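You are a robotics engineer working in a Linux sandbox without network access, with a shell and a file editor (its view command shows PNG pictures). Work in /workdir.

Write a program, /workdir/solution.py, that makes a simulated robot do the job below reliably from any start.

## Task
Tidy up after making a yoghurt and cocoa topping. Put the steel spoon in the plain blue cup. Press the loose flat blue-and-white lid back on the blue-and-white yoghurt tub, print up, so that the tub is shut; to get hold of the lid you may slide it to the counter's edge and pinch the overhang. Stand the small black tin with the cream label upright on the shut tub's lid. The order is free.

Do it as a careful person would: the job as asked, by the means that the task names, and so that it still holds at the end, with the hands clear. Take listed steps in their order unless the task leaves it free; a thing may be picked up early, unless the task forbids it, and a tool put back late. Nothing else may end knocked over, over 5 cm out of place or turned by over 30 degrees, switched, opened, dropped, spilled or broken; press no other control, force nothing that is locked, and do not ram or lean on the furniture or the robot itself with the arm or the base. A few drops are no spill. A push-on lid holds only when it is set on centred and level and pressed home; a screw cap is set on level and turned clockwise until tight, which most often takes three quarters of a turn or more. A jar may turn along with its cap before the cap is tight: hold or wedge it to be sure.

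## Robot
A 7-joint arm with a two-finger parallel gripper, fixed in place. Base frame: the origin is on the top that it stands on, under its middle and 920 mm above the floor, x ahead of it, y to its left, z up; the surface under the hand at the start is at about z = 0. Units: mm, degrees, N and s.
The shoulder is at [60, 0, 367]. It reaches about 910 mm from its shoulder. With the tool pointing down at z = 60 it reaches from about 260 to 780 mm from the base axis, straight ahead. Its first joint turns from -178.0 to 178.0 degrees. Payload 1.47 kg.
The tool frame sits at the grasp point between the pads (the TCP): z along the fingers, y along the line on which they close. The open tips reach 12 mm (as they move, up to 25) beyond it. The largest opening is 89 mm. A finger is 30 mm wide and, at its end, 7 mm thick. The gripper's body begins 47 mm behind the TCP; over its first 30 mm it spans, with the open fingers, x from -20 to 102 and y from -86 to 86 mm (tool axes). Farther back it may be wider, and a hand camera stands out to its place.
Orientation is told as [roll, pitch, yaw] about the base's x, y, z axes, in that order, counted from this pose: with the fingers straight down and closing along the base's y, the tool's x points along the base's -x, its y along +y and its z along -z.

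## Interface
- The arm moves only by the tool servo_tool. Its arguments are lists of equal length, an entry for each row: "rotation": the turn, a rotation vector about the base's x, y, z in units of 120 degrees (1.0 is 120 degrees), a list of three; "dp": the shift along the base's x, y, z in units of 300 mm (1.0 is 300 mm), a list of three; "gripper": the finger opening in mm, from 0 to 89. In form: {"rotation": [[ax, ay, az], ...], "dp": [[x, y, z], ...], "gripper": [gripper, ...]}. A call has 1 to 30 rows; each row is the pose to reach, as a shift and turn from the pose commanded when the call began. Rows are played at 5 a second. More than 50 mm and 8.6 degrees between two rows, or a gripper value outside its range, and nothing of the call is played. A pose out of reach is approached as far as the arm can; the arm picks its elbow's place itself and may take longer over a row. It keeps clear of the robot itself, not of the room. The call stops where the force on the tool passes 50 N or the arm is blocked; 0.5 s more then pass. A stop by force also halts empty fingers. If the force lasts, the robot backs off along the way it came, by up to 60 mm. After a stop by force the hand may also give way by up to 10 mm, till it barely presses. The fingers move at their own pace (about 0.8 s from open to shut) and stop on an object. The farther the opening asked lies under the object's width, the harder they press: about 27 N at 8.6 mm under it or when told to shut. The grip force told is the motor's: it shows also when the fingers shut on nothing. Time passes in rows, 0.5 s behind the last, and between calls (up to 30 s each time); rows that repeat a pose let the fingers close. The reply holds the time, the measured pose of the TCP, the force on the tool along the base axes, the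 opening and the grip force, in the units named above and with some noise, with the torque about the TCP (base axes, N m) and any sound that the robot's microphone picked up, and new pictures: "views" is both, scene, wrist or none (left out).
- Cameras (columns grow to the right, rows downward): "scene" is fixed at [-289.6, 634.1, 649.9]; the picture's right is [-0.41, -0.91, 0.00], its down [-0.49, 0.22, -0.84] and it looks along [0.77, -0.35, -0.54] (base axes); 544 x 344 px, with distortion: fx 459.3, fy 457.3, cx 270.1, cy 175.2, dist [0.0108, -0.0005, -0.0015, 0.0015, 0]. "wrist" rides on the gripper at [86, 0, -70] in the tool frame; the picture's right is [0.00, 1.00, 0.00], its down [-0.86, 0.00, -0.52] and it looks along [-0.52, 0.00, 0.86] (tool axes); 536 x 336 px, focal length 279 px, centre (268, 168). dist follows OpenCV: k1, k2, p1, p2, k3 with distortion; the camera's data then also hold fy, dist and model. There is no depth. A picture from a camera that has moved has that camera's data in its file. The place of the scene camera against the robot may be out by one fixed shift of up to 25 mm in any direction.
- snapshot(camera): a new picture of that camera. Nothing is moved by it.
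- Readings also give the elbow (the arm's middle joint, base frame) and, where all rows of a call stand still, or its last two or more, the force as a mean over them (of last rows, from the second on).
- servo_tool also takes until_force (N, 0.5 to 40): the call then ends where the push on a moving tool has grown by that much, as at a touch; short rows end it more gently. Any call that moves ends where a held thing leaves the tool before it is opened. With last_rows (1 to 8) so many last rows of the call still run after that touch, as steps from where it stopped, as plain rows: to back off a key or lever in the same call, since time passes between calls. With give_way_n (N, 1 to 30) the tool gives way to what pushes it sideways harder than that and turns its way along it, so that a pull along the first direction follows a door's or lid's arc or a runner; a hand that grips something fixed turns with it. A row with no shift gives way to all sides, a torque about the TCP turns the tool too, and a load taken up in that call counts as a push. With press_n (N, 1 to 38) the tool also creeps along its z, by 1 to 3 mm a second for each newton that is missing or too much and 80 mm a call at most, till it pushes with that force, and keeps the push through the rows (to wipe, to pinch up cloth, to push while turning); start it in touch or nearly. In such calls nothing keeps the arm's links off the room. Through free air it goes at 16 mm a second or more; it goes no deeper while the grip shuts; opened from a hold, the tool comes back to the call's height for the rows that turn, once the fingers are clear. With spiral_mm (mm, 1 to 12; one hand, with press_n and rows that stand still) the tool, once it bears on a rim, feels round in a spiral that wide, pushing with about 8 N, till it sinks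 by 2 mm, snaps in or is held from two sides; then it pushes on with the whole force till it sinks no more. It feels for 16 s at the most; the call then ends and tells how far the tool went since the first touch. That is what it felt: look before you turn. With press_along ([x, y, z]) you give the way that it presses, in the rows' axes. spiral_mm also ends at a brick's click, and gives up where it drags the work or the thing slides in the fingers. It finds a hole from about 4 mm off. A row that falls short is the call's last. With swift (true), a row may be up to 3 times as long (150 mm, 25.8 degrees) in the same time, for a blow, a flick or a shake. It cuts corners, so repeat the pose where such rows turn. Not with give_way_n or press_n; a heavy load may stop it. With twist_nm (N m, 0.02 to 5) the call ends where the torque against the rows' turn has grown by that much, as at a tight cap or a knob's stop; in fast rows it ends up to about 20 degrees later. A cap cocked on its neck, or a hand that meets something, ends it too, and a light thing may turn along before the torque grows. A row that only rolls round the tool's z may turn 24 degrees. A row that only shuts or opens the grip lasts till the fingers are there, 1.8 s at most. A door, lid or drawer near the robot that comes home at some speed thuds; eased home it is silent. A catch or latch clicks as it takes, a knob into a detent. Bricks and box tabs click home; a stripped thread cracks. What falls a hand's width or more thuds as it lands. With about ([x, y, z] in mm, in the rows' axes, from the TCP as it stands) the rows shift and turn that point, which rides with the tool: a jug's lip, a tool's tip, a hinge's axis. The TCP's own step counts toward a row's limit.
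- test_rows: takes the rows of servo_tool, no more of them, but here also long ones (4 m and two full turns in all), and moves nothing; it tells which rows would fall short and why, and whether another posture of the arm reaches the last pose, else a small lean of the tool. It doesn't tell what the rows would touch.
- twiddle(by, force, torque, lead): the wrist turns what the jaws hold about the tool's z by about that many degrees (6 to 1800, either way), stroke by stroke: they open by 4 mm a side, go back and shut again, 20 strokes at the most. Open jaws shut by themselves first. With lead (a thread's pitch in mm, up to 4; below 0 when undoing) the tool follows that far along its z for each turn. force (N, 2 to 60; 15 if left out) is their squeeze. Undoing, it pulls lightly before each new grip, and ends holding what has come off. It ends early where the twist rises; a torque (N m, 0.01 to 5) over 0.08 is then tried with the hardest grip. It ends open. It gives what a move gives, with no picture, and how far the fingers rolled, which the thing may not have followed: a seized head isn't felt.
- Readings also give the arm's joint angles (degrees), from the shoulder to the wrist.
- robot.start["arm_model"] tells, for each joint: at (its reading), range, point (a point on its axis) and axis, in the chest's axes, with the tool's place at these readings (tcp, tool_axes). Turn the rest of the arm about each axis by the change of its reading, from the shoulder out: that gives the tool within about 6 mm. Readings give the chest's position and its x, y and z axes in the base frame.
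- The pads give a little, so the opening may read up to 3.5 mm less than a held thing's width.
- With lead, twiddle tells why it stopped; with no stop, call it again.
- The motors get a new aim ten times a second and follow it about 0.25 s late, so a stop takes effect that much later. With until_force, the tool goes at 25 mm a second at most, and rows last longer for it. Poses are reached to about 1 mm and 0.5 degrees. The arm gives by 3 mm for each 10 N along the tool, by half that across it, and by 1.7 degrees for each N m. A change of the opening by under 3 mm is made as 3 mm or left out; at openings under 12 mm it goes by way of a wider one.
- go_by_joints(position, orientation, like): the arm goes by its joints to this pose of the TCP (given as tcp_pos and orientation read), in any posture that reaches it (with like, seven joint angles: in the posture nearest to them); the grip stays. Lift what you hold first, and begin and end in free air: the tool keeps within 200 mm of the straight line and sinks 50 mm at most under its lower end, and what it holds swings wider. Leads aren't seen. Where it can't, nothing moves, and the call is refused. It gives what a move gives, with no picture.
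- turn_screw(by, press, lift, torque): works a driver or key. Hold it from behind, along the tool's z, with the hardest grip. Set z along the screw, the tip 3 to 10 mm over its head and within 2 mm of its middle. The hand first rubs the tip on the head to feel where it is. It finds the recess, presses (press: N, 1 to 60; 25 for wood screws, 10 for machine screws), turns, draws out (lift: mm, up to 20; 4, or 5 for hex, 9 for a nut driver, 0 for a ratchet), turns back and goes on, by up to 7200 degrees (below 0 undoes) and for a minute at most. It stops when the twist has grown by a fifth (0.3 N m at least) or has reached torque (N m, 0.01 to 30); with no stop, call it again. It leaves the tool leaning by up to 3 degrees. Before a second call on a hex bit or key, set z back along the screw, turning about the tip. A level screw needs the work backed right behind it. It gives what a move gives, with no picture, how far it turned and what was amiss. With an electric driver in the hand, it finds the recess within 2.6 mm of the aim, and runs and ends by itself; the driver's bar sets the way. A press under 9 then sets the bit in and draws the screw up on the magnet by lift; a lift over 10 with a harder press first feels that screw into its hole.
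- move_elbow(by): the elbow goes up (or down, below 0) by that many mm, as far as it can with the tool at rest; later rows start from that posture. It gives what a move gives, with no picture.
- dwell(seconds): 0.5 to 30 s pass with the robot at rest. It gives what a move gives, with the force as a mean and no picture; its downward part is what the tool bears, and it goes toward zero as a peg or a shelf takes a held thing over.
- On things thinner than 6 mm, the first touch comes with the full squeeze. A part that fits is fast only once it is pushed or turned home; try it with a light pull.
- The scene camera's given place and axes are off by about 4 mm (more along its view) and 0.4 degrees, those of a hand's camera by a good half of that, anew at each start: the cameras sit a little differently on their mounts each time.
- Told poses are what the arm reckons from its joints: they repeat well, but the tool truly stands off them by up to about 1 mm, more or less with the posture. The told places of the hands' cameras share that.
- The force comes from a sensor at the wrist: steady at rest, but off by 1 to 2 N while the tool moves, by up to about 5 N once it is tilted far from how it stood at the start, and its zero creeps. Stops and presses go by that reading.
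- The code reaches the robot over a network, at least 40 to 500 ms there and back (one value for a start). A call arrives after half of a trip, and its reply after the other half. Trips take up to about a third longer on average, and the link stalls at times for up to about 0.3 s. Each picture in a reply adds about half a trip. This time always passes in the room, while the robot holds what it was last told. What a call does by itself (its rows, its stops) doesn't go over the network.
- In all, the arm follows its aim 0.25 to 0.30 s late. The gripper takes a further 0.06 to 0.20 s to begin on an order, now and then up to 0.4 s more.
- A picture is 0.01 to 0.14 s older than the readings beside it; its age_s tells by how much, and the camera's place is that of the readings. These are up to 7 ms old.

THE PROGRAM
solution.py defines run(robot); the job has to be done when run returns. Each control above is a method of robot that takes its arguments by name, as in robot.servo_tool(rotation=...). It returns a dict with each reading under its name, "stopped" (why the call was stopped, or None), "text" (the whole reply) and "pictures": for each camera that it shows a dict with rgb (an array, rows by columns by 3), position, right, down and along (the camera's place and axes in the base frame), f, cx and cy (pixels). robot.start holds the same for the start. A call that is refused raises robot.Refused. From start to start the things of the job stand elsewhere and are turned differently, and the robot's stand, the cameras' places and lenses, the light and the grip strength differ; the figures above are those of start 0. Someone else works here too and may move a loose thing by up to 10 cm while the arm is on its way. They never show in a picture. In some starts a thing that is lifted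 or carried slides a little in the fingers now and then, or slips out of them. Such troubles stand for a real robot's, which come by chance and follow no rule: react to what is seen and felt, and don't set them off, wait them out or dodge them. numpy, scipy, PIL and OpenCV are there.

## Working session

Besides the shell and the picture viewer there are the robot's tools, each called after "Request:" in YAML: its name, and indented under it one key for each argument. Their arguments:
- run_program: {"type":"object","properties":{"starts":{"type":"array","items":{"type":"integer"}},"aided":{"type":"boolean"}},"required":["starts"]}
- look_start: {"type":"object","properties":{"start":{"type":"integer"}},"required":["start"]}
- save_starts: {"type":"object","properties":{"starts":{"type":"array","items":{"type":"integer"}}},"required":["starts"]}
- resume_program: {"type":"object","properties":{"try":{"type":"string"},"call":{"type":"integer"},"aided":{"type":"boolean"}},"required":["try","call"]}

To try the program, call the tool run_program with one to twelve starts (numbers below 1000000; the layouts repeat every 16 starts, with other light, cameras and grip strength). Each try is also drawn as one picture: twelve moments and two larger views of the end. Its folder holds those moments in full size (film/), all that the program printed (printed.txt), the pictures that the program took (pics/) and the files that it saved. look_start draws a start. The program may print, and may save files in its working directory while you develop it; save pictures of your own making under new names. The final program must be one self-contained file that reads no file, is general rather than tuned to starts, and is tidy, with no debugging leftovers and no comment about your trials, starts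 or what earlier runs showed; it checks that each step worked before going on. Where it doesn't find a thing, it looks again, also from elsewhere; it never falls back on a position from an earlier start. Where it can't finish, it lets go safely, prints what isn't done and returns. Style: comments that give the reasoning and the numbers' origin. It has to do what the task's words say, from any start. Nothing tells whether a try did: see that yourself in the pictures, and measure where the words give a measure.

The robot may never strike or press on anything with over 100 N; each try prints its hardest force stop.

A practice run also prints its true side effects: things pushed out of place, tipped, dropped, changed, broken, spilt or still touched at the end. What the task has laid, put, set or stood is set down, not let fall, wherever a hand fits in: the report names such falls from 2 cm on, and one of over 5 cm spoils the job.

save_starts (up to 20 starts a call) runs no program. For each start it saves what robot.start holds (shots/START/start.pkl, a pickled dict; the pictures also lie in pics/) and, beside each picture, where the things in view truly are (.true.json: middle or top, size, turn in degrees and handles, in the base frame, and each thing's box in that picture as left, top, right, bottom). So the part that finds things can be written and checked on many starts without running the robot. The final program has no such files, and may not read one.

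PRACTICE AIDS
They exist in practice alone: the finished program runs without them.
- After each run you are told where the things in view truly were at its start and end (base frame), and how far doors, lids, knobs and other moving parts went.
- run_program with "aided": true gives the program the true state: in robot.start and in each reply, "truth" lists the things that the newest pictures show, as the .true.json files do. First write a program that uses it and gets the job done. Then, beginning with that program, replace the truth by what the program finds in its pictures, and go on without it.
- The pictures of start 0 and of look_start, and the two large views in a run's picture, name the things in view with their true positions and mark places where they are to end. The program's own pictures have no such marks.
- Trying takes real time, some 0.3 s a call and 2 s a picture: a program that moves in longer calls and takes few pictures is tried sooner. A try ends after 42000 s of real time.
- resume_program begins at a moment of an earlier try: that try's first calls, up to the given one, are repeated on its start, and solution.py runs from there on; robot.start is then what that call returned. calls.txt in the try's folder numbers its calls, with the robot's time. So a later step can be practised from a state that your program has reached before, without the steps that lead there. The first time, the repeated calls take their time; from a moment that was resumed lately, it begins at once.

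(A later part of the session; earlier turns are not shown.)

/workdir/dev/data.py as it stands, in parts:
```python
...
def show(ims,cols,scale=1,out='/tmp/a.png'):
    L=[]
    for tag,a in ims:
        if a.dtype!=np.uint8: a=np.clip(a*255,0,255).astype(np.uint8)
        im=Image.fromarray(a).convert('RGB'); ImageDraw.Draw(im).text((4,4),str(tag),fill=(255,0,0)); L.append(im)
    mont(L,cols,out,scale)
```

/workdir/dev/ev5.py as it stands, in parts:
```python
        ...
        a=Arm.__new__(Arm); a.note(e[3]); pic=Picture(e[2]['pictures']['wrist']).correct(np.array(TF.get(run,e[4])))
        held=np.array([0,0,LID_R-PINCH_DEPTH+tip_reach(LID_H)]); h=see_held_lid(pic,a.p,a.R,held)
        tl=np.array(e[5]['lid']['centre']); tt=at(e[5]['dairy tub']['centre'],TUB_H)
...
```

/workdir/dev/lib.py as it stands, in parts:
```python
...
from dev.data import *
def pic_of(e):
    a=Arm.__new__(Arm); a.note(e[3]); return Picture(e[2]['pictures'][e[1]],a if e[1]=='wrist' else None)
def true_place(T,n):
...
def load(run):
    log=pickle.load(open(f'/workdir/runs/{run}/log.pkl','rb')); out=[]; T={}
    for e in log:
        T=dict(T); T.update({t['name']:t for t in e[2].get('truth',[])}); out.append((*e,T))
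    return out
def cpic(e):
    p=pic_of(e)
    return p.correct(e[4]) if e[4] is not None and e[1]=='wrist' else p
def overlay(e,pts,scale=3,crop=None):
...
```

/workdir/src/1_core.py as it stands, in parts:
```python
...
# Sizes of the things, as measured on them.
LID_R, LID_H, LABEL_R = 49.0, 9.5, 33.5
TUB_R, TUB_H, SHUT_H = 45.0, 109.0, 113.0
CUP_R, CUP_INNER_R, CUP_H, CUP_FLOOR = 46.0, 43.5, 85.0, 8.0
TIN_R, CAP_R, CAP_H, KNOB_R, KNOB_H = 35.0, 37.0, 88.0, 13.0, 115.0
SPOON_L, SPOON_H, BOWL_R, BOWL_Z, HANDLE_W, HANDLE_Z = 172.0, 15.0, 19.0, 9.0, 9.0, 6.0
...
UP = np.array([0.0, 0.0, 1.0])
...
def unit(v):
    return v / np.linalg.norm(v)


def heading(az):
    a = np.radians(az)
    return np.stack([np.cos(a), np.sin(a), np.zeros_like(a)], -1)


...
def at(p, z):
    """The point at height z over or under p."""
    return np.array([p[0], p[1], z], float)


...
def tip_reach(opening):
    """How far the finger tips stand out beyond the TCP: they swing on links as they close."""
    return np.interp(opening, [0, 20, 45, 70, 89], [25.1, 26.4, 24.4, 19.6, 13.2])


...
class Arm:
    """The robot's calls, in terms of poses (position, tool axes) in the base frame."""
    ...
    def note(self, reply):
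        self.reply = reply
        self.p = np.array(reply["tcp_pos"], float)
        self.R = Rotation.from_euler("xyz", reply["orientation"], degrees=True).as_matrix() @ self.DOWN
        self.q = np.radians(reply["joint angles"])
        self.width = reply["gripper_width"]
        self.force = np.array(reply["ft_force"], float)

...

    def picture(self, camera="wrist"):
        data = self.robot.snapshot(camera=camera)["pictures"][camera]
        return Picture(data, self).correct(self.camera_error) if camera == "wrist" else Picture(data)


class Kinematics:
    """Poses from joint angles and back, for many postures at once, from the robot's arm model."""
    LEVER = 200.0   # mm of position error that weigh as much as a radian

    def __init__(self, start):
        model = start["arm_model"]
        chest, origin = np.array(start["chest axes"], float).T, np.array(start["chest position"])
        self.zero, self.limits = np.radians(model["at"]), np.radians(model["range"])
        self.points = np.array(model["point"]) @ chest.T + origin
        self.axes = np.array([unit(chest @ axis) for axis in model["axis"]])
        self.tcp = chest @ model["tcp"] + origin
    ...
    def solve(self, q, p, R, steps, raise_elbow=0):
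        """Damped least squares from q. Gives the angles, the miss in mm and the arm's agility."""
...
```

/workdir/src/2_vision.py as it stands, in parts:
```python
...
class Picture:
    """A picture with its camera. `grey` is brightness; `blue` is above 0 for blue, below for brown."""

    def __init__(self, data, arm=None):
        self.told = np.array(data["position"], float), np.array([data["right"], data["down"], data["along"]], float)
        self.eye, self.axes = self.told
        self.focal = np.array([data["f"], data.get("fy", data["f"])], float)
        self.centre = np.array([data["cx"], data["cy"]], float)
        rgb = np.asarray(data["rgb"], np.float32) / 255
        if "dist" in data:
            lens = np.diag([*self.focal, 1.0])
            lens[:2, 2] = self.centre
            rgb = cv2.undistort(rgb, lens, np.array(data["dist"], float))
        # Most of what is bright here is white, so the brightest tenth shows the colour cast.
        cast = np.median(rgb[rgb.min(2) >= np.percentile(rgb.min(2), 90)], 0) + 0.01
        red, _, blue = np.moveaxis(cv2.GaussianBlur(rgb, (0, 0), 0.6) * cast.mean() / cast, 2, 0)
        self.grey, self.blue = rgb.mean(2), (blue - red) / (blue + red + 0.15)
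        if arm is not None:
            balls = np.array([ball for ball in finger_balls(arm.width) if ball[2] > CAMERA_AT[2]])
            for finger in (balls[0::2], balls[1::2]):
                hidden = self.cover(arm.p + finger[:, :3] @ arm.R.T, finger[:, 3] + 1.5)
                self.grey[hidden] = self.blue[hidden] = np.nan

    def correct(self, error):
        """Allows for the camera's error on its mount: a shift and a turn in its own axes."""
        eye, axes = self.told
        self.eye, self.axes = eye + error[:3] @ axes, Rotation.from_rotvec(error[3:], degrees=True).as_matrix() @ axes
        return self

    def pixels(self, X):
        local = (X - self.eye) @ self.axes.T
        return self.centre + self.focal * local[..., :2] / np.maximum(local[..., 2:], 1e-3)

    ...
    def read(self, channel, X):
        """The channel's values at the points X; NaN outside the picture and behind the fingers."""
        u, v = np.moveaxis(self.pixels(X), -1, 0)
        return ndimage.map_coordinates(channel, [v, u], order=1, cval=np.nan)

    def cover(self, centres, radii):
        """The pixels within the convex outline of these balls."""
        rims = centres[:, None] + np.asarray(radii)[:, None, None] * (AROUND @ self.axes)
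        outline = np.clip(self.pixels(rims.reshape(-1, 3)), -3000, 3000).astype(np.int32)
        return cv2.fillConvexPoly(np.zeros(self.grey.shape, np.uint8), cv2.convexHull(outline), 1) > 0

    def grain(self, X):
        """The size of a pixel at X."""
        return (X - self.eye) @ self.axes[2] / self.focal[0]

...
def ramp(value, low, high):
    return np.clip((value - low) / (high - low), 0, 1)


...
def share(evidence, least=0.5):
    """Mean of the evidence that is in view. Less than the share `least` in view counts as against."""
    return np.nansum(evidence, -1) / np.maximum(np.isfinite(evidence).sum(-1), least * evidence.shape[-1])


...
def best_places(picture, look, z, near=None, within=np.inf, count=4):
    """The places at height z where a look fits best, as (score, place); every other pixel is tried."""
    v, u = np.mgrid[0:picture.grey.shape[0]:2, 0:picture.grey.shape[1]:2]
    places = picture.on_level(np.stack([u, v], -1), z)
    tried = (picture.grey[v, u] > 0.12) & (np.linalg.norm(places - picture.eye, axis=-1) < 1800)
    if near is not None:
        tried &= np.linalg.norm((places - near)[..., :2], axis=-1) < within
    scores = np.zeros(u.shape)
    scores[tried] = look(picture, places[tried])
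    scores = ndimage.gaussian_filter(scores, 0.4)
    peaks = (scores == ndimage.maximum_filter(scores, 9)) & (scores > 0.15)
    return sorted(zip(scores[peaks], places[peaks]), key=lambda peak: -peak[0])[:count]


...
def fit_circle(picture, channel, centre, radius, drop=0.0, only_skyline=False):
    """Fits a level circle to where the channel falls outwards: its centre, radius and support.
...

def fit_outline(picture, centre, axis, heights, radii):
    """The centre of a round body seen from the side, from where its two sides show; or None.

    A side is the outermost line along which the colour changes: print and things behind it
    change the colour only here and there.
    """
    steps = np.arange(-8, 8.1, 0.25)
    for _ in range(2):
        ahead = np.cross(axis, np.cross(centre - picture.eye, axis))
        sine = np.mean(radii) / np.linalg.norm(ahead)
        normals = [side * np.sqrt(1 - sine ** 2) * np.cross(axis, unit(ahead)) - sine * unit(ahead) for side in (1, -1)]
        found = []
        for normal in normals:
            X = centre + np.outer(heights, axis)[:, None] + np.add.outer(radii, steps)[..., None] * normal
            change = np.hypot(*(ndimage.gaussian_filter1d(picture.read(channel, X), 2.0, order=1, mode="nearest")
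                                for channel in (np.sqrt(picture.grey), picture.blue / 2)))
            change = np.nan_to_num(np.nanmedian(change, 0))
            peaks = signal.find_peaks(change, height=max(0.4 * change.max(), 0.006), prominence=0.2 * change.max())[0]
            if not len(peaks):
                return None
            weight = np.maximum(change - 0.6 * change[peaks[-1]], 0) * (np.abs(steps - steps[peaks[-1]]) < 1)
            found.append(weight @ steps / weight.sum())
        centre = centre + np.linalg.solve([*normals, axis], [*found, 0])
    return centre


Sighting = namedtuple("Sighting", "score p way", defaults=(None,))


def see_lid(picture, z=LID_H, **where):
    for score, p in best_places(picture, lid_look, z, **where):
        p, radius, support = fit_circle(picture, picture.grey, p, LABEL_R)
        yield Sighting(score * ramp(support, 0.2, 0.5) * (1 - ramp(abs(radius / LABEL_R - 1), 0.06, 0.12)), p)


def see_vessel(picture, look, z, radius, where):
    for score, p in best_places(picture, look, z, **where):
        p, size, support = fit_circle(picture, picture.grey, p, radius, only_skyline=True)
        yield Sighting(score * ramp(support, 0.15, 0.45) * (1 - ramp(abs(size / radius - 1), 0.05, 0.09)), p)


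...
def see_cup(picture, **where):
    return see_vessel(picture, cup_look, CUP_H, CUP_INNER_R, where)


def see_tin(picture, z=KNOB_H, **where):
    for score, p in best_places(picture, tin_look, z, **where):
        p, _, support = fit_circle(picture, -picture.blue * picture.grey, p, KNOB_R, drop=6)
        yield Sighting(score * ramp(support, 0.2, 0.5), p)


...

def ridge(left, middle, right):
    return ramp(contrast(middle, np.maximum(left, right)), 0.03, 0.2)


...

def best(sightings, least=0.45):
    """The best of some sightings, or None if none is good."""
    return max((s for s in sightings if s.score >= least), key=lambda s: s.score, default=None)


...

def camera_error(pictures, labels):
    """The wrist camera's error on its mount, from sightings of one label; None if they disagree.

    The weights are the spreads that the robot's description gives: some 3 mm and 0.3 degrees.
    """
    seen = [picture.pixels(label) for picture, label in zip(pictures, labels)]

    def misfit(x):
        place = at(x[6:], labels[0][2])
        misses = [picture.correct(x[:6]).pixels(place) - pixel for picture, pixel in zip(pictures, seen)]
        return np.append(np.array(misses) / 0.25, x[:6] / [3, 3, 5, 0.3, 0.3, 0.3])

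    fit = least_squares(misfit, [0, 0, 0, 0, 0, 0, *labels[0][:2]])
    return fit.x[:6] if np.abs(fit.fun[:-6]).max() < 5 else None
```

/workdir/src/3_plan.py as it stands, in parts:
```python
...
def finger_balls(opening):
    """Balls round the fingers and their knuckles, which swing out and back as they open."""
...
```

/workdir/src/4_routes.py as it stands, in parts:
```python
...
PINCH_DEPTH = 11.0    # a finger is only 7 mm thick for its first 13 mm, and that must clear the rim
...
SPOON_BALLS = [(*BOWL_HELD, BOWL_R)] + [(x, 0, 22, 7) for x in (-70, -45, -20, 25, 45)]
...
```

```bash
cd /workdir && python - <<'E'
exec(open('/workdir/dev/lib.py').read())
TF={'029_start0':[2.2,-.97,.92,.19,.24,-.31],'030_start32':[1.84,-2.68,1.5,.25,.16,.11],'030_start34':[-.75,-1.78,6.74,.07,-.06,.09],'030_start35':[2.57,.62,4.28,.24,-.02,.34]}
ims=[]
for run,i in (('029_start0',20),('030_start32',24),('030_start34',23),('030_start34',24),('030_start34',25),('030_start35',23),('030_start35',25)):
    e=list(load(run)[i]); e[4]=np.array(TF[run]); a=Arm.__new__(Arm); a.note(e[3]); c=np.array(e[5]['lid']['centre']); 
    im=overlay(e,[(c+49*heading(np.arange(0,360,3.)),(255,0,0))],4)
    ims.append((f'{run} {i}',im[70*4:290*4,238*4:294*4]))
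show(ims,7)
E
```

```text
(no output)
```

View /tmp/a.png

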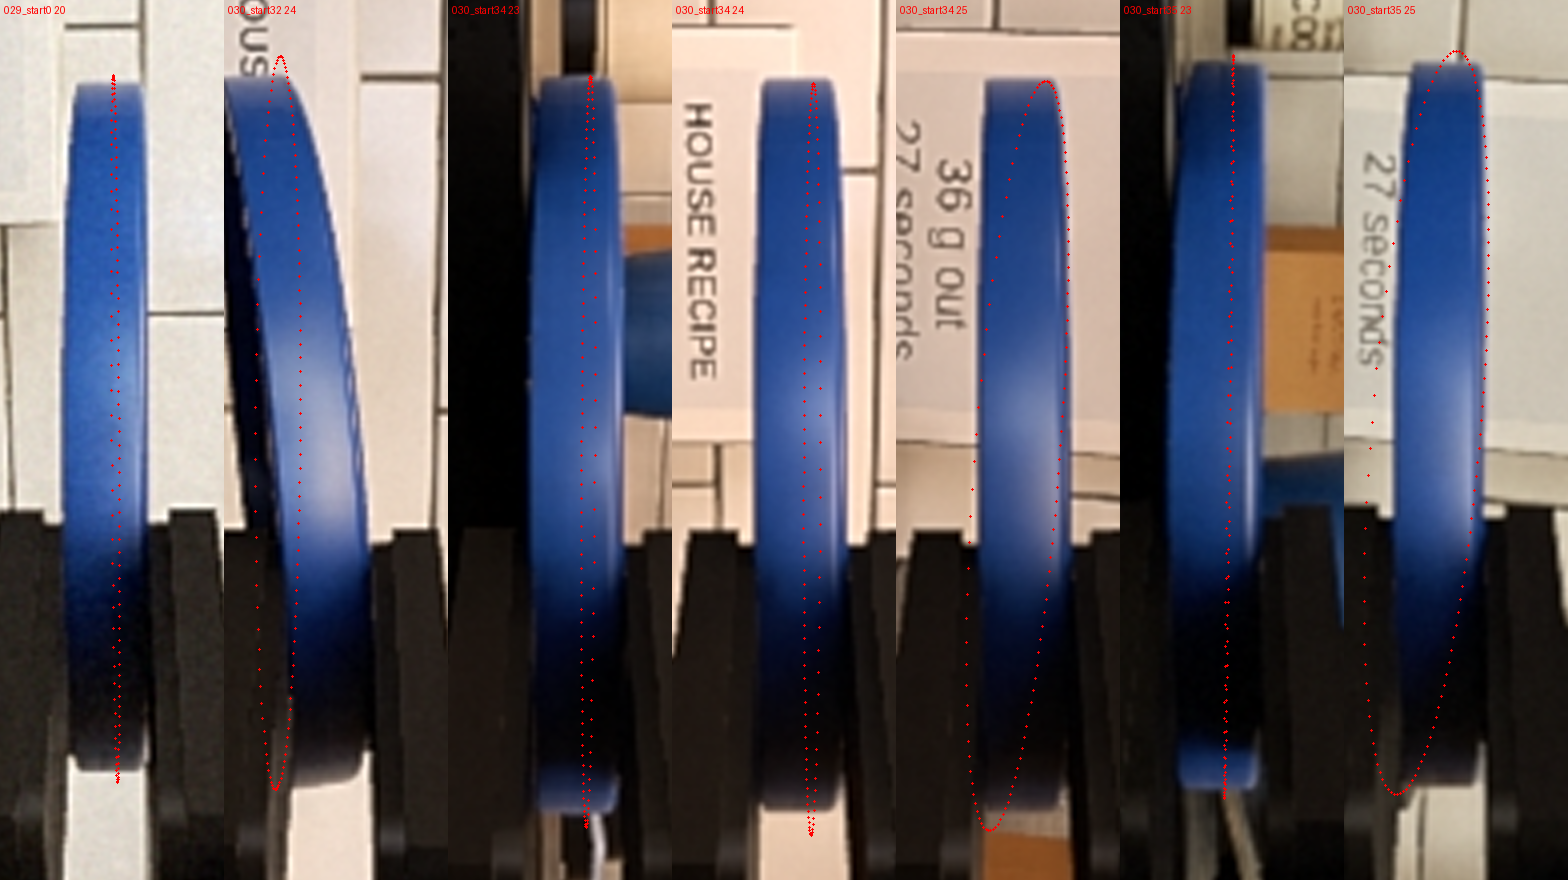

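```bash
cd /workdir && python - <<'E'
exec(open('/workdir/dev/lib.py').read())
ims=[]
for run in ('030_start32','030_start34','030_start35'):
    L=load(run); seen=0
    for i,e in enumerate(L):
        if ('glance<carry_to<stow' in e[0] and seen<2) :
            seen+=1; ims.append((f'{run} {i}',e[2]['pictures']['wrist']['rgb']))
    i=max(i for i,e in enumerate(L) if 'stow_spoon' in e[0]); ims.append((f'{run} {i}',L[i][2]['pictures']['wrist']['rgb']))
    if run!='030_start35':
      for e in (L[-4],L[-2]): ims.append((run,e[2]['pictures']['wrist']['rgb']))
    else: ims.append((run,L[-2][2]['pictures']['wrist']['rgb']))
show(ims,3)
E
```

```text
(no output)
```

View /tmp/a.png

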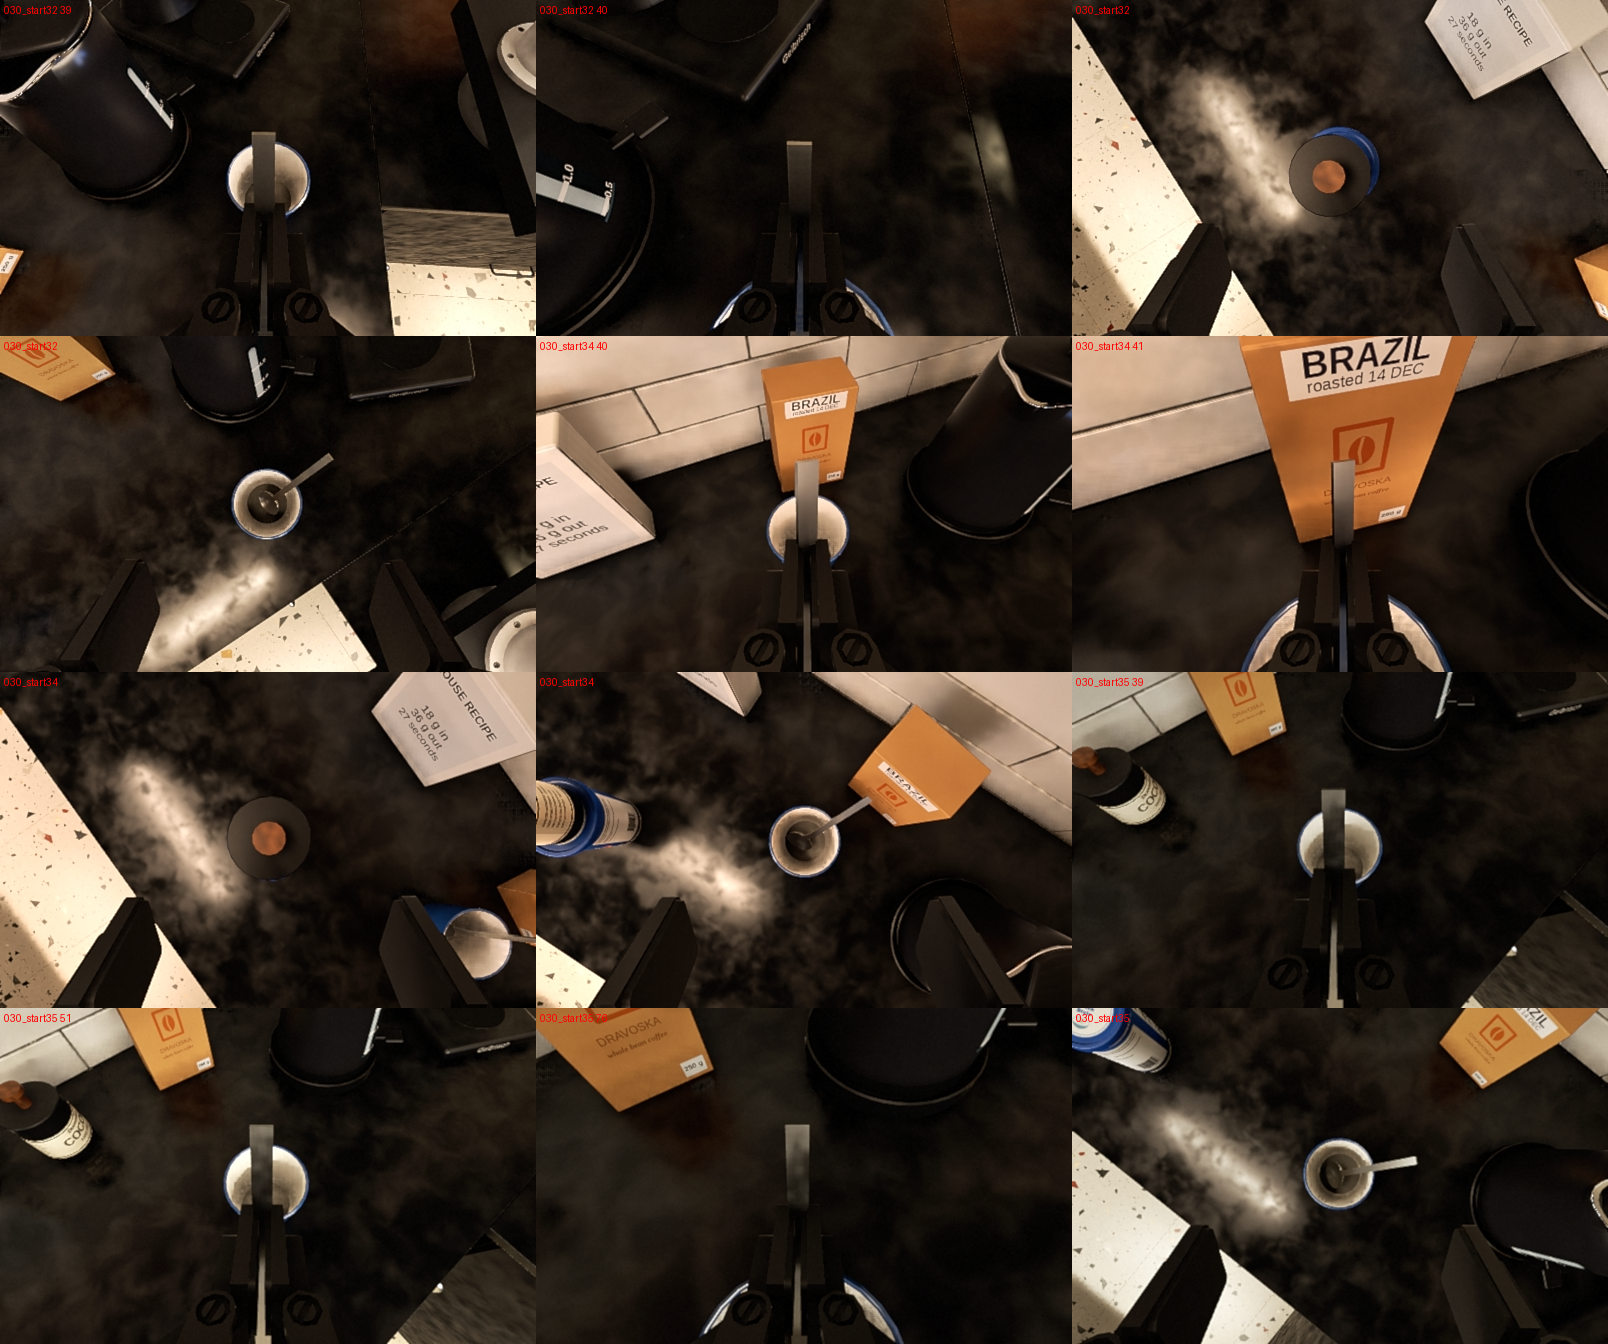

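```bash
cd /workdir && python - <<'E'
def sub(p,pairs):
    s=open(p).read()
    for a,b in pairs:
        if isinstance(a,tuple):
            i=s.index(a[0]); j=s.index(a[1],i) if a[1] else len(s); s=s[:i]+b+s[j:]
        else:
            assert s.count(a)==1,(p,a,s.count(a)); s=s.replace(a,b)
    open(p,'w').write(s)
open('dev/sub.py','w').write('''def sub(p,pairs):
    s=open(p).read()
    for a,b in pairs:
        if isinstance(a,tuple):
            i=s.index(a[0]); j=s.index(a[1],i) if a[1] else len(s); s=s[:i]+b+s[j:]
        else:
            assert s.count(a)==1,(p,a,s.count(a)); s=s.replace(a,b)
    open(p,'w').write(s)
''')
sub('src/1_core.py',[
("LID_R, LID_H, LABEL_R = 49.0, 9.5, 33.5","LID_R, LID_H, SKIRT_R, LABEL_R, LABEL_SUNK = 49.0, 9.5, 47.7, 33.3, 2.2"),
(("    def picture(self, camera","class Kinematics"),'''    def picture(self, camera="wrist"):
        picture = Picture(self.robot.snapshot(camera=camera)["pictures"][camera])
        return picture.correct(self.camera_error) if camera == "wrist" else picture

    def clear_picture(self, load=()):
        """A picture of the wrist camera, with the fingers and what they hold blanked out."""
        picture, fingers = self.picture(), finger_balls(self.width)
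        for balls in filter(len, (fingers[0::2], fingers[1::2], load)):
            balls = np.array(balls, float)
            hidden = picture.cover(self.p + balls[:, :3] @ self.R.T, balls[:, 3] + 1.5)
            picture.grey[hidden] = picture.blue[hidden] = np.nan
        return picture


'''),
])
sub('src/2_vision.py',[
("def __init__(self, data, arm=None):","def __init__(self, data):"),
(("        if arm is not None:","\n    def correct"),""),
(("def fit_outline","Sighting = named"),'''def tangent_normals(picture, centre, axis, radius):
    """The outward directions of the two sides at which the camera's rays graze a round body."""
    ahead = np.cross(axis, np.cross(centre - picture.eye, axis))
    sine = radius / np.linalg.norm(ahead)
    return [side * np.sqrt(1 - sine ** 2) * np.cross(axis, unit(ahead)) - sine * unit(ahead) for side in (1, -1)]


def slopes(picture, channel, starts, way):
    """The channel's rise per mm along a way, from each start, at the steps of SCAN."""
    values = picture.read(channel, starts[:, None] + SCAN[:, None] * way)
    return ndimage.gaussian_filter1d(values, 2.0, order=1, mode="nearest") / (SCAN[1] - SCAN[0])


def peak_at(change, least, outermost=False):
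    """The step of SCAN at which a change peaks; NaN if it stays under `least`."""
    change = np.nan_to_num(change)
    peaks = signal.find_peaks(change, height=max(0.4 * change.max(), least), prominence=0.2 * change.max())[0]
    if not len(peaks):
        return np.nan
    peak = peaks[-1] if outermost else peaks[change[peaks].argmax()]
    return np.average(SCAN, weights=np.maximum(change - 0.6 * change[peak], 0) * (np.abs(SCAN - SCAN[peak]) < 1))


SCAN = np.arange(-9, 9.1, 0.25)


'''),
(("def see_lid(","def see_vessel"),'''def see_lid(picture, levels=(LID_H, SHUT_H), **where):
    """The lid on the counter or on the tub: its label has the right size at one height only."""
    for z in levels:
        for score, p in best_places(picture, lid_look, z - LABEL_SUNK, **where):
            p, radius, support = fit_circle(picture, picture.grey, p, LABEL_R)
            yield Sighting(score * ramp(support, 0.2, 0.5) * (1 - ramp(abs(radius / LABEL_R - 1), 0.06, 0.12)), at(p, z))


'''),
(("def see_tin(","def ridge"),'''def see_tin(picture, levels=(KNOB_H, SHUT_H + KNOB_H), **where):
    for z in levels:
        for score, p in best_places(picture, tin_look, z, **where):
            p, radius, support = fit_circle(picture, -picture.blue * picture.grey, p, KNOB_R, drop=6)
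            yield Sighting(score * ramp(support, 0.2, 0.5) * (1 - ramp(abs(radius / KNOB_R - 1), 0.15, 0.25)), p)


def see_tub_from_side(picture, tub):
    """The tub's place from its outline, if that shows within 9 mm of where it should; else None.

    A side is the outermost line along which the colour changes: print, and things behind the
    tub, change it only here and there. The wall tapers from a radius of 45 to 36 at the foot.
    """
    depths = np.arange(8.0, 60, 2)
    for _ in range(2):
        normals, found = tangent_normals(picture, tub, UP, TUB_R - 3), []
        for normal in normals:
            line = tub + TUB_R * normal - depths[:, None] * (UP + 0.082 * normal)
            change = np.hypot(slopes(picture, np.sqrt(picture.grey), line, normal), slopes(picture, picture.blue, line, normal) / 2)
            found.append(peak_at(np.nanmedian(change, 0), 0.025, outermost=True))
        if np.isnan(found).any():
            return None
        tub = tub + np.linalg.solve([*normals, UP], [*found, 0])
    return tub


Hold = namedtuple("Hold", "middle droop")     # of the pinched lid: in the tool frame, and in degrees


def see_held_lid(picture, p, R, hold):
    """How the lid sits in the fingers, which the camera sees edge on; None if it does not show.

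    Its far end is blue. Its near end lies black between the fingers and shows only before
    something bright; without it, the lid is taken to be pinched as deep as before.
    """
    droops = np.arange(-10, 25, 0.5)
    aheads = np.cos(np.radians(droops))[:, None] * R[:, 2] - np.sin(np.radians(droops))[:, None] * np.sign(R[2, 1]) * R[:, 1]
    axes, pivot = np.cross(aheads, R[:, 0]), tip_reach(LID_H) - PINCH_DEPTH
    middles = p + hold.middle[0] * R[:, 0] + pivot * R[:, 2] + (hold.middle[2] - pivot) * aheads
    across = (middles + 38 * R[:, 0] + 10 * aheads)[:, None] + np.arange(-6, 6.1)[:, None] * axes[:, None]
    blue = np.nan_to_num(ramp(picture.read(picture.blue, across), 0.08, 0.25)).mean(1)
    if blue.max() < 0.6:
        return None
    k = int(round(np.average(np.arange(len(droops)), weights=np.maximum(blue - 0.7 * blue.max(), 0))))
    middle, axis = middles[k], axes[k]
    for _ in range(2):
        near, far = sorted(tangent_normals(picture, middle, axis, SKIRT_R), key=lambda normal: normal @ R[:, 0])
        skirt = middle + np.arange(-2, 2.1)[:, None] * axis
        far_end = peak_at(-slopes(picture, picture.blue, skirt + SKIRT_R * far, far).mean(0), 0.05)
        near_end = peak_at(slopes(picture, picture.grey, skirt + SKIRT_R * near, near).mean(0), 0.08)
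        if np.isnan(far_end):
            return None
        second = (aheads[k], 0.0) if np.isnan(near_end) else (near, near_end)
        middle = middle + np.linalg.solve([far, second[0], axis], [far_end, second[1], 0])
    return Hold((middle - p) @ R, droops[k])


'''),
("def best(sightings",'''def see_handle_in_cup(picture, cup):
    """The way in which the spoon's handle stands out over the cup's rim, or None."""
    ways = heading(np.arange(0, 360, 1.5))
    out = np.arange(CUP_R + 5, CUP_R + 26, 2)[:, None]
    line = cup + out * ways[:, None] + 1.5 * (out - CUP_R) * UP       # it leans at some 55 degrees
    across = HANDLE_W * np.cross(UP, ways)[:, None]
    left, middle, right = (np.stack([picture.read(channel, line + side * across)
                                     for channel in (np.sqrt(picture.grey), picture.blue / 2)], -1) for side in (-1, 0, 1))
    stands_out = np.minimum(np.linalg.norm(middle - left, axis=-1), np.linalg.norm(middle - right, axis=-1))
    scores = ndimage.gaussian_filter1d(share(ramp(stands_out, 0.04, 0.1), 0.8), 1, mode="wrap")
    return ways[scores.argmax()] if scores.max() > 0.55 else None


def best(sightings'''),
(("def camera_error",None),'''def camera_error(pictures, lids):
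    """The wrist camera's error on its mount, from sightings of the lid; None if they disagree.

    The label must come out at one place and at its true size, give or take a common blur. The
    weights are the spreads that the robot's description gives: some 3 mm and 0.3 degrees.
    """
    seen = []
    for picture, lid in zip(pictures, lids):
        label, radius, _ = fit_circle(picture, picture.grey, lid - LABEL_SUNK * UP, LABEL_R)
        seen.append([*picture.pixels(label), radius / picture.grain(label)])

    def misfit(x):
        label, blur = at(x[7:], LID_H - LABEL_SUNK), x[6]
        meant = [[*picture.correct(x[:6]).pixels(label), LABEL_R / picture.grain(label) + blur] for picture in pictures]
        return np.append(np.subtract(meant, seen) / [0.35, 0.35, 0.1], x[:7] / [3, 3, 5, 0.3, 0.3, 0.3, 0.5])

    fit = least_squares(misfit, [0, 0, 0, 0, 0, 0, 0, *lids[0][:2]])
    return fit.x[:6] if np.abs(fit.fun[:-7]).max() < 5 else None


'''),
])
sub('dev/lib.py',[("    a=Arm.__new__(Arm); a.note(e[3]); return Picture(e[2]['pictures'][e[1]],a if e[1]=='wrist' else None)",
"""    if e[1]!='wrist': return Picture(e[2]['pictures'][e[1]])
    a=Arm.__new__(Arm); a.note(e[3]); a.picture=lambda: Picture(e[2]['pictures'][e[1]]); return a.clear_picture(load)"""),("def pic_of(e):","def pic_of(e,load=()):")])
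sub('dev/ev5.py',[("a.p,a.R,held)","a.p,a.R,Hold(held,0))")])
E
python dev/ev5.py; python - <<'E'
exec(open('/workdir/dev/lib.py').read())
np.set_printoptions(suppress=True,linewidth=200)
TF={'029_start0':[2.2,-.97,.92,.19,.24,-.31],'030_start32':[1.84,-2.68,1.5,.25,.16,.11],'030_start34':[-.75,-1.78,6.74,.07,-.06,.09],'030_start35':[2.57,.62,4.28,.24,-.02,.34]}
for run in TF:
    L=load(run); P=[pic_of(e) for e in L if 'calib' in e[0]]; S=[best(see_lid(p),.8) for p in P]
    print(run,TF[run],camera_error([p for p,s in zip(P,S) if s],[s.p for s in S if s]).round(2),[s and round(s.score,2) for s in S])
    for i,e in enumerate(L):
        if 'glance<carry_to<stow' in e[0]:
            p=pic_of(e,SPOON_BALLS[-3:]).correct(e[4]); c=np.array(e[5]['bean cup']['centre']); print('  cup',[(round(s.score,2),(s.p-c)[:2].round(1)) for s in see_cup(p,near=c,within=130)])
    if run!='029_start0':
        for e in L[-2:]: print('  handle',see_handle_in_cup(cpic(e),at(e[5]['bean cup']['centre'],85)),heading(e[5]['cupping spoon']['yaw']+180).round(2))
        for e in L[-4:-2]: print('  tin',[(round(s.score,2),s.p.round()) for s in see_tin(cpic(e))],e[5]['cocoa tin']['centre'])
    print('  no handle',[see_handle_in_cup(cpic(e),at(e[5]['bean cup']['centre'],85)) for e in L if 'find<stow' in e[0]])
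E
```

```text
029_start0 20 z 214 truth held [-2.7  0.7 67.4] tilt 1 held [-3.5 -0.  68.3] droop 0.0 err [-0.7 -0.7  0.9] tub err [-0.1  0.  -0. ]
029_start0 27 z 215 truth held [-2.4  0.8 67.3] tilt 1 held [-3.3 -0.  68.8] droop 0.0 err [-0.9 -0.8  1.6] tub err [-0.4 -0.   0.4]
029_start0 34 z 215 truth held [-3.3 -2.  67.8] tilt 3 held [-4.1 -2.4 69.5] droop 2.5 err [-0.8 -0.4  1.7] tub err [-0.3  0.   0.4]
029_start0 42 z 214 truth held [-3.2 -8.3 66.9] tilt 10 held [-3.8 -7.5 68.1] droop 8.0 err [-0.5  0.8  1.1] tub err [-0.2 -0.   0.5]
030_start32 23 z 5 truth held [ 0.8  0.1 64.4] tilt 0 held [-0.3 -1.3 63.7] droop 1.5 err [-1.1 -1.4 -0.7]
030_start32 24 z 185 truth held [ 1.1 -8.2 63.9] tilt 10 held [-1.2 -7.9 64.4] droop 9.0 err [-2.2  0.3  0.6] tub err [-0.8 -0.  -0.3]
030_start32 25 z 146 truth held [ 1.3 -7.3 64.1] tilt 10 held [-0.5 -7.4 64.4] droop 8.5 err [-1.8 -0.2  0.3] tub err [-0.9  0.   0.1]
030_start34 23 z 4 truth held [-1.2  1.1 64.5] tilt 1 held [ 0.7 -0.4 63.7] droop 0.5 err [ 1.9 -1.5 -0.8]
030_start34 24 z 185 truth held [-2.1  1.  64. ] tilt 1 held [-1.5 -0.4 65.4] droop 0.5 err [ 0.6 -1.4  1.4] tub err [ 1.   0.  -0.2]
030_start34 25 z 147 truth held [-2.   0.6 64. ] tilt -0 held [-1.5 -0.4 65.4] droop 0.5 err [ 0.5 -1.1  1.3] tub err [ 1. -0. -0.]
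030_start35 23 z 5 truth held [-1.2  0.9 63.6] tilt 1 held [-1.3 -0.4 63.7] droop 0.5 err [-0.2 -1.3  0.1]
030_start35 24 z 185 truth held [-1.3 -1.1 63.3] tilt 1 held [-2.4 -0.4 64.7] droop 0.5 err [-1.2  0.7  1.4] tub err [-0.5 -0.   1.2]
030_start35 25 z 146 truth held [-1.6 -0.1 63.7] tilt -0 held [-2.8 -0.  64.6] droop 0.0 err [-1.2  0.1  0.9] tub err [-0.4  0.2  1.3]
029_start0 [2.2, -0.97, 0.92, 0.19, 0.24, -0.31] [ 2.17 -0.83  0.92  0.12  0.21 -0.38] [np.float64(1.0), np.float64(1.0), np.float64(1.0), np.float64(1.0), np.float64(1.0), np.float64(1.0)]
  cup []
  no handle [array([-0.89100652,  0.4539905 ,  0.        ]), array([0., 1., 0.]), array([-0.90258528,  0.4305111 ,  0.        ]), array([-0.38268343,  0.92387953,  0.        ]), array([-0.89100652,  0.4539905 ,  0.        ]), array([-0.93358043,  0.35836795,  0.        ]), array([-0.90258528,  0.4305111 ,  0.        ]), array([-0.35836795,  0.93358043,  0.        ])]
030_start32 [1.84, -2.68, 1.5, 0.25, 0.16, 0.11] [ 2.11 -2.38  0.72  0.22  0.19  0.14] [np.float64(1.0), np.float64(1.0), np.float64(1.0), np.float64(1.0), np.float64(1.0), np.float64(1.0)]
  cup []
  handle [ 0.05233596 -0.99862953  0.        ] [ 0.05 -1.    0.  ]
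  handle [ 0.10452846 -0.9945219   0.        ] [ 0.05 -1.    0.  ]
  tin [(np.float64(0.15), array([470., 683., 115.])), (np.float64(0.0), array([471., 676., 115.])), (np.float64(0.0), array([470., 676., 115.])), (np.float64(0.14), array([681., 418., 115.])), (np.float64(0.98), array([477., 677., 228.])), (np.float64(0.1), array([621., 499., 228.]))] [477.0, 677.0, 155.0]
  tin [(np.float64(0.0), array([549., 676., 115.])), (np.float64(0.17), array([535., 676., 115.])), (np.float64(0.93), array([478., 677., 228.]))] [477.0, 677.0, 155.0]
  no handle [array([-0.90258528,  0.4305111 ,  0.        ]), array([-0.05233596,  0.99862953,  0.        ])]
030_start34 [-0.75, -1.78, 6.74, 0.07, -0.06, 0.09] [-0.41 -2.04  4.73  0.01  0.05 -0.18] [np.float64(1.0), np.float64(1.0), np.float64(1.0), np.float64(1.0), np.float64(1.0), None]
  cup []
  handle [-0.35836795 -0.93358043  0.        ] [-0.45 -0.89  0.  ]
  handle [-0.33380686 -0.94264149  0.        ] [-0.45 -0.89  0.  ]
  tin [(np.float64(0.12), array([ 741., -481.,  115.])), (np.float64(0.12), array([ 729., -473.,  115.])), (np.float64(0.21), array([ 514., -676.,  115.])), (np.float64(0.0), array([ 512., -691.,  115.])), (np.float64(1.0), array([ 736., -476.,  228.])), (np.float64(0.11), array([ 583., -612.,  228.])), (np.float64(0.0), array([ 557., -604.,  228.]))] [734.0, -476.0, 155.0]
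  tin [(np.float64(0.0), array([ 736., -555.,  115.])), (np.float64(0.11), array([ 737., -539.,  115.])), (np.float64(0.93), array([ 736., -478.,  228.])), (np.float64(0.0), array([ 727., -419.,  228.]))] [734.0, -476.0, 155.0]
  no handle [array([-0.10452846,  0.9945219 ,  0.        ]), None]
030_start35 [2.57, 0.62, 4.28, 0.24, -0.02, 0.34] [ 2.57  0.83  4.74  0.17 -0.02  0.34] [np.float64(1.0), np.float64(1.0), np.float64(1.0), np.float64(1.0), np.float64(1.0), np.float64(1.0)]
  cup []
  cup []
  cup []
  cup []
  handle [ 0.0784591  -0.99691733  0.        ] [ 0.07 -1.    0.  ]
  handle None [ 0.07 -1.    0.  ]
  tin [] [893.0, -136.0, 43.0]
  tin [] [893.0, -136.0, 43.0]
  no handle [array([-0.66913061,  0.74314483,  0.        ]), None, array([-0.64944805,  0.76040597,  0.        ]), None, array([-0.66913061,  0.74314483,  0.        ]), None, array([-0.64944805,  0.76040597,  0.        ]), None]
```

```bash
cd /workdir && python - <<'E'
from dev.sub import sub
sub('src/1_core.py',[("47.7","47.4")])
sub('src/2_vision.py',[("tried = (picture.grey[v, u] > 0.12) &","tried = ~(picture.grey[v, u] < 0.12) &")])
exec(open('/workdir/dev/lib.py').read())
np.set_printoptions(suppress=True,linewidth=200,legacy='1.25')
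def sc(picture,cup):
    ways = heading(np.arange(0, 360, 1.0))
    out = np.arange(CUP_R + 4, CUP_R + 31, 2)[:, None]
    line = cup + out * ways[:, None] + 1.5 * (out - CUP_R) * UP
    across = 7.5 * np.cross(UP, ways)[:, None]
    left, middle, right = (np.stack([picture.read(channel, line + side * across) for channel in (np.sqrt(picture.grey), picture.blue / 2)], -1) for side in (-1, 0, 1))
    so=np.sqrt(np.maximum(((middle-left)*(middle-right)).sum(-1),0))
    m=np.nan_to_num(np.nanpercentile(so,35,axis=1)); return m.max().round(3),m.argmax()
for run in ('029_start0','030_start32','030_start33','030_start34','030_start35'):
    L=load(run)
    for i,e in enumerate(L):
        if 'glance<carry_to<stow' in e[0]:
            p=pic_of(e,SPOON_BALLS[-3:]).correct(e[4]); c=np.array(e[5]['bean cup']['centre']); print('  cup',[(round(s.score,2),(s.p-c)[:2].round(1)) for s in see_cup(p,near=c,within=130)])
    if run!='029_start0':
        for e in L[-2:]: print('  handle',sc(cpic(e),at(e[5]['bean cup']['centre'],85)),(e[5]['cupping spoon']['yaw']+180)%360)
    print('  no handle',[sc(cpic(e),at(e[5]['bean cup']['centre'],85)) for e in L if 'find<stow' in e[0]][::2])
E
```

```text
  cup []
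  no handle [(0.052, 339), (0.041, 227), (0.043, 85), (0.043, 85)]
  cup [(0.41, array([-0.1, -0.5]))]
  handle (0.432, 274) 273.0
  handle (0.458, 277) 273.0
  no handle [(0.035, 86)]
  cup [(0.36, array([ 1.4, -0.8]))]
  handle (0.353, 82) 81.0
  handle (0.294, 76) 81.0
  no handle [(0.042, 175)]
  cup [(0.39, array([1.9, 0.6]))]
  handle (0.532, 250) 243.0
  handle (0.427, 250) 243.0
  no handle [(0.053, 45)]
  cup [(0.67, array([0.5, 0.1]))]
  cup [(0.46, array([0.5, 0.1]))]
  cup [(0.65, array([0.4, 0.2]))]
  cup [(0.75, array([0.4, 0.3]))]
  handle (0.661, 274) 274.0
  handle (0.016, 132) 274.0
  no handle [(0.03, 28), (0.029, 28), (0.033, 38), (0.036, 154)]
```

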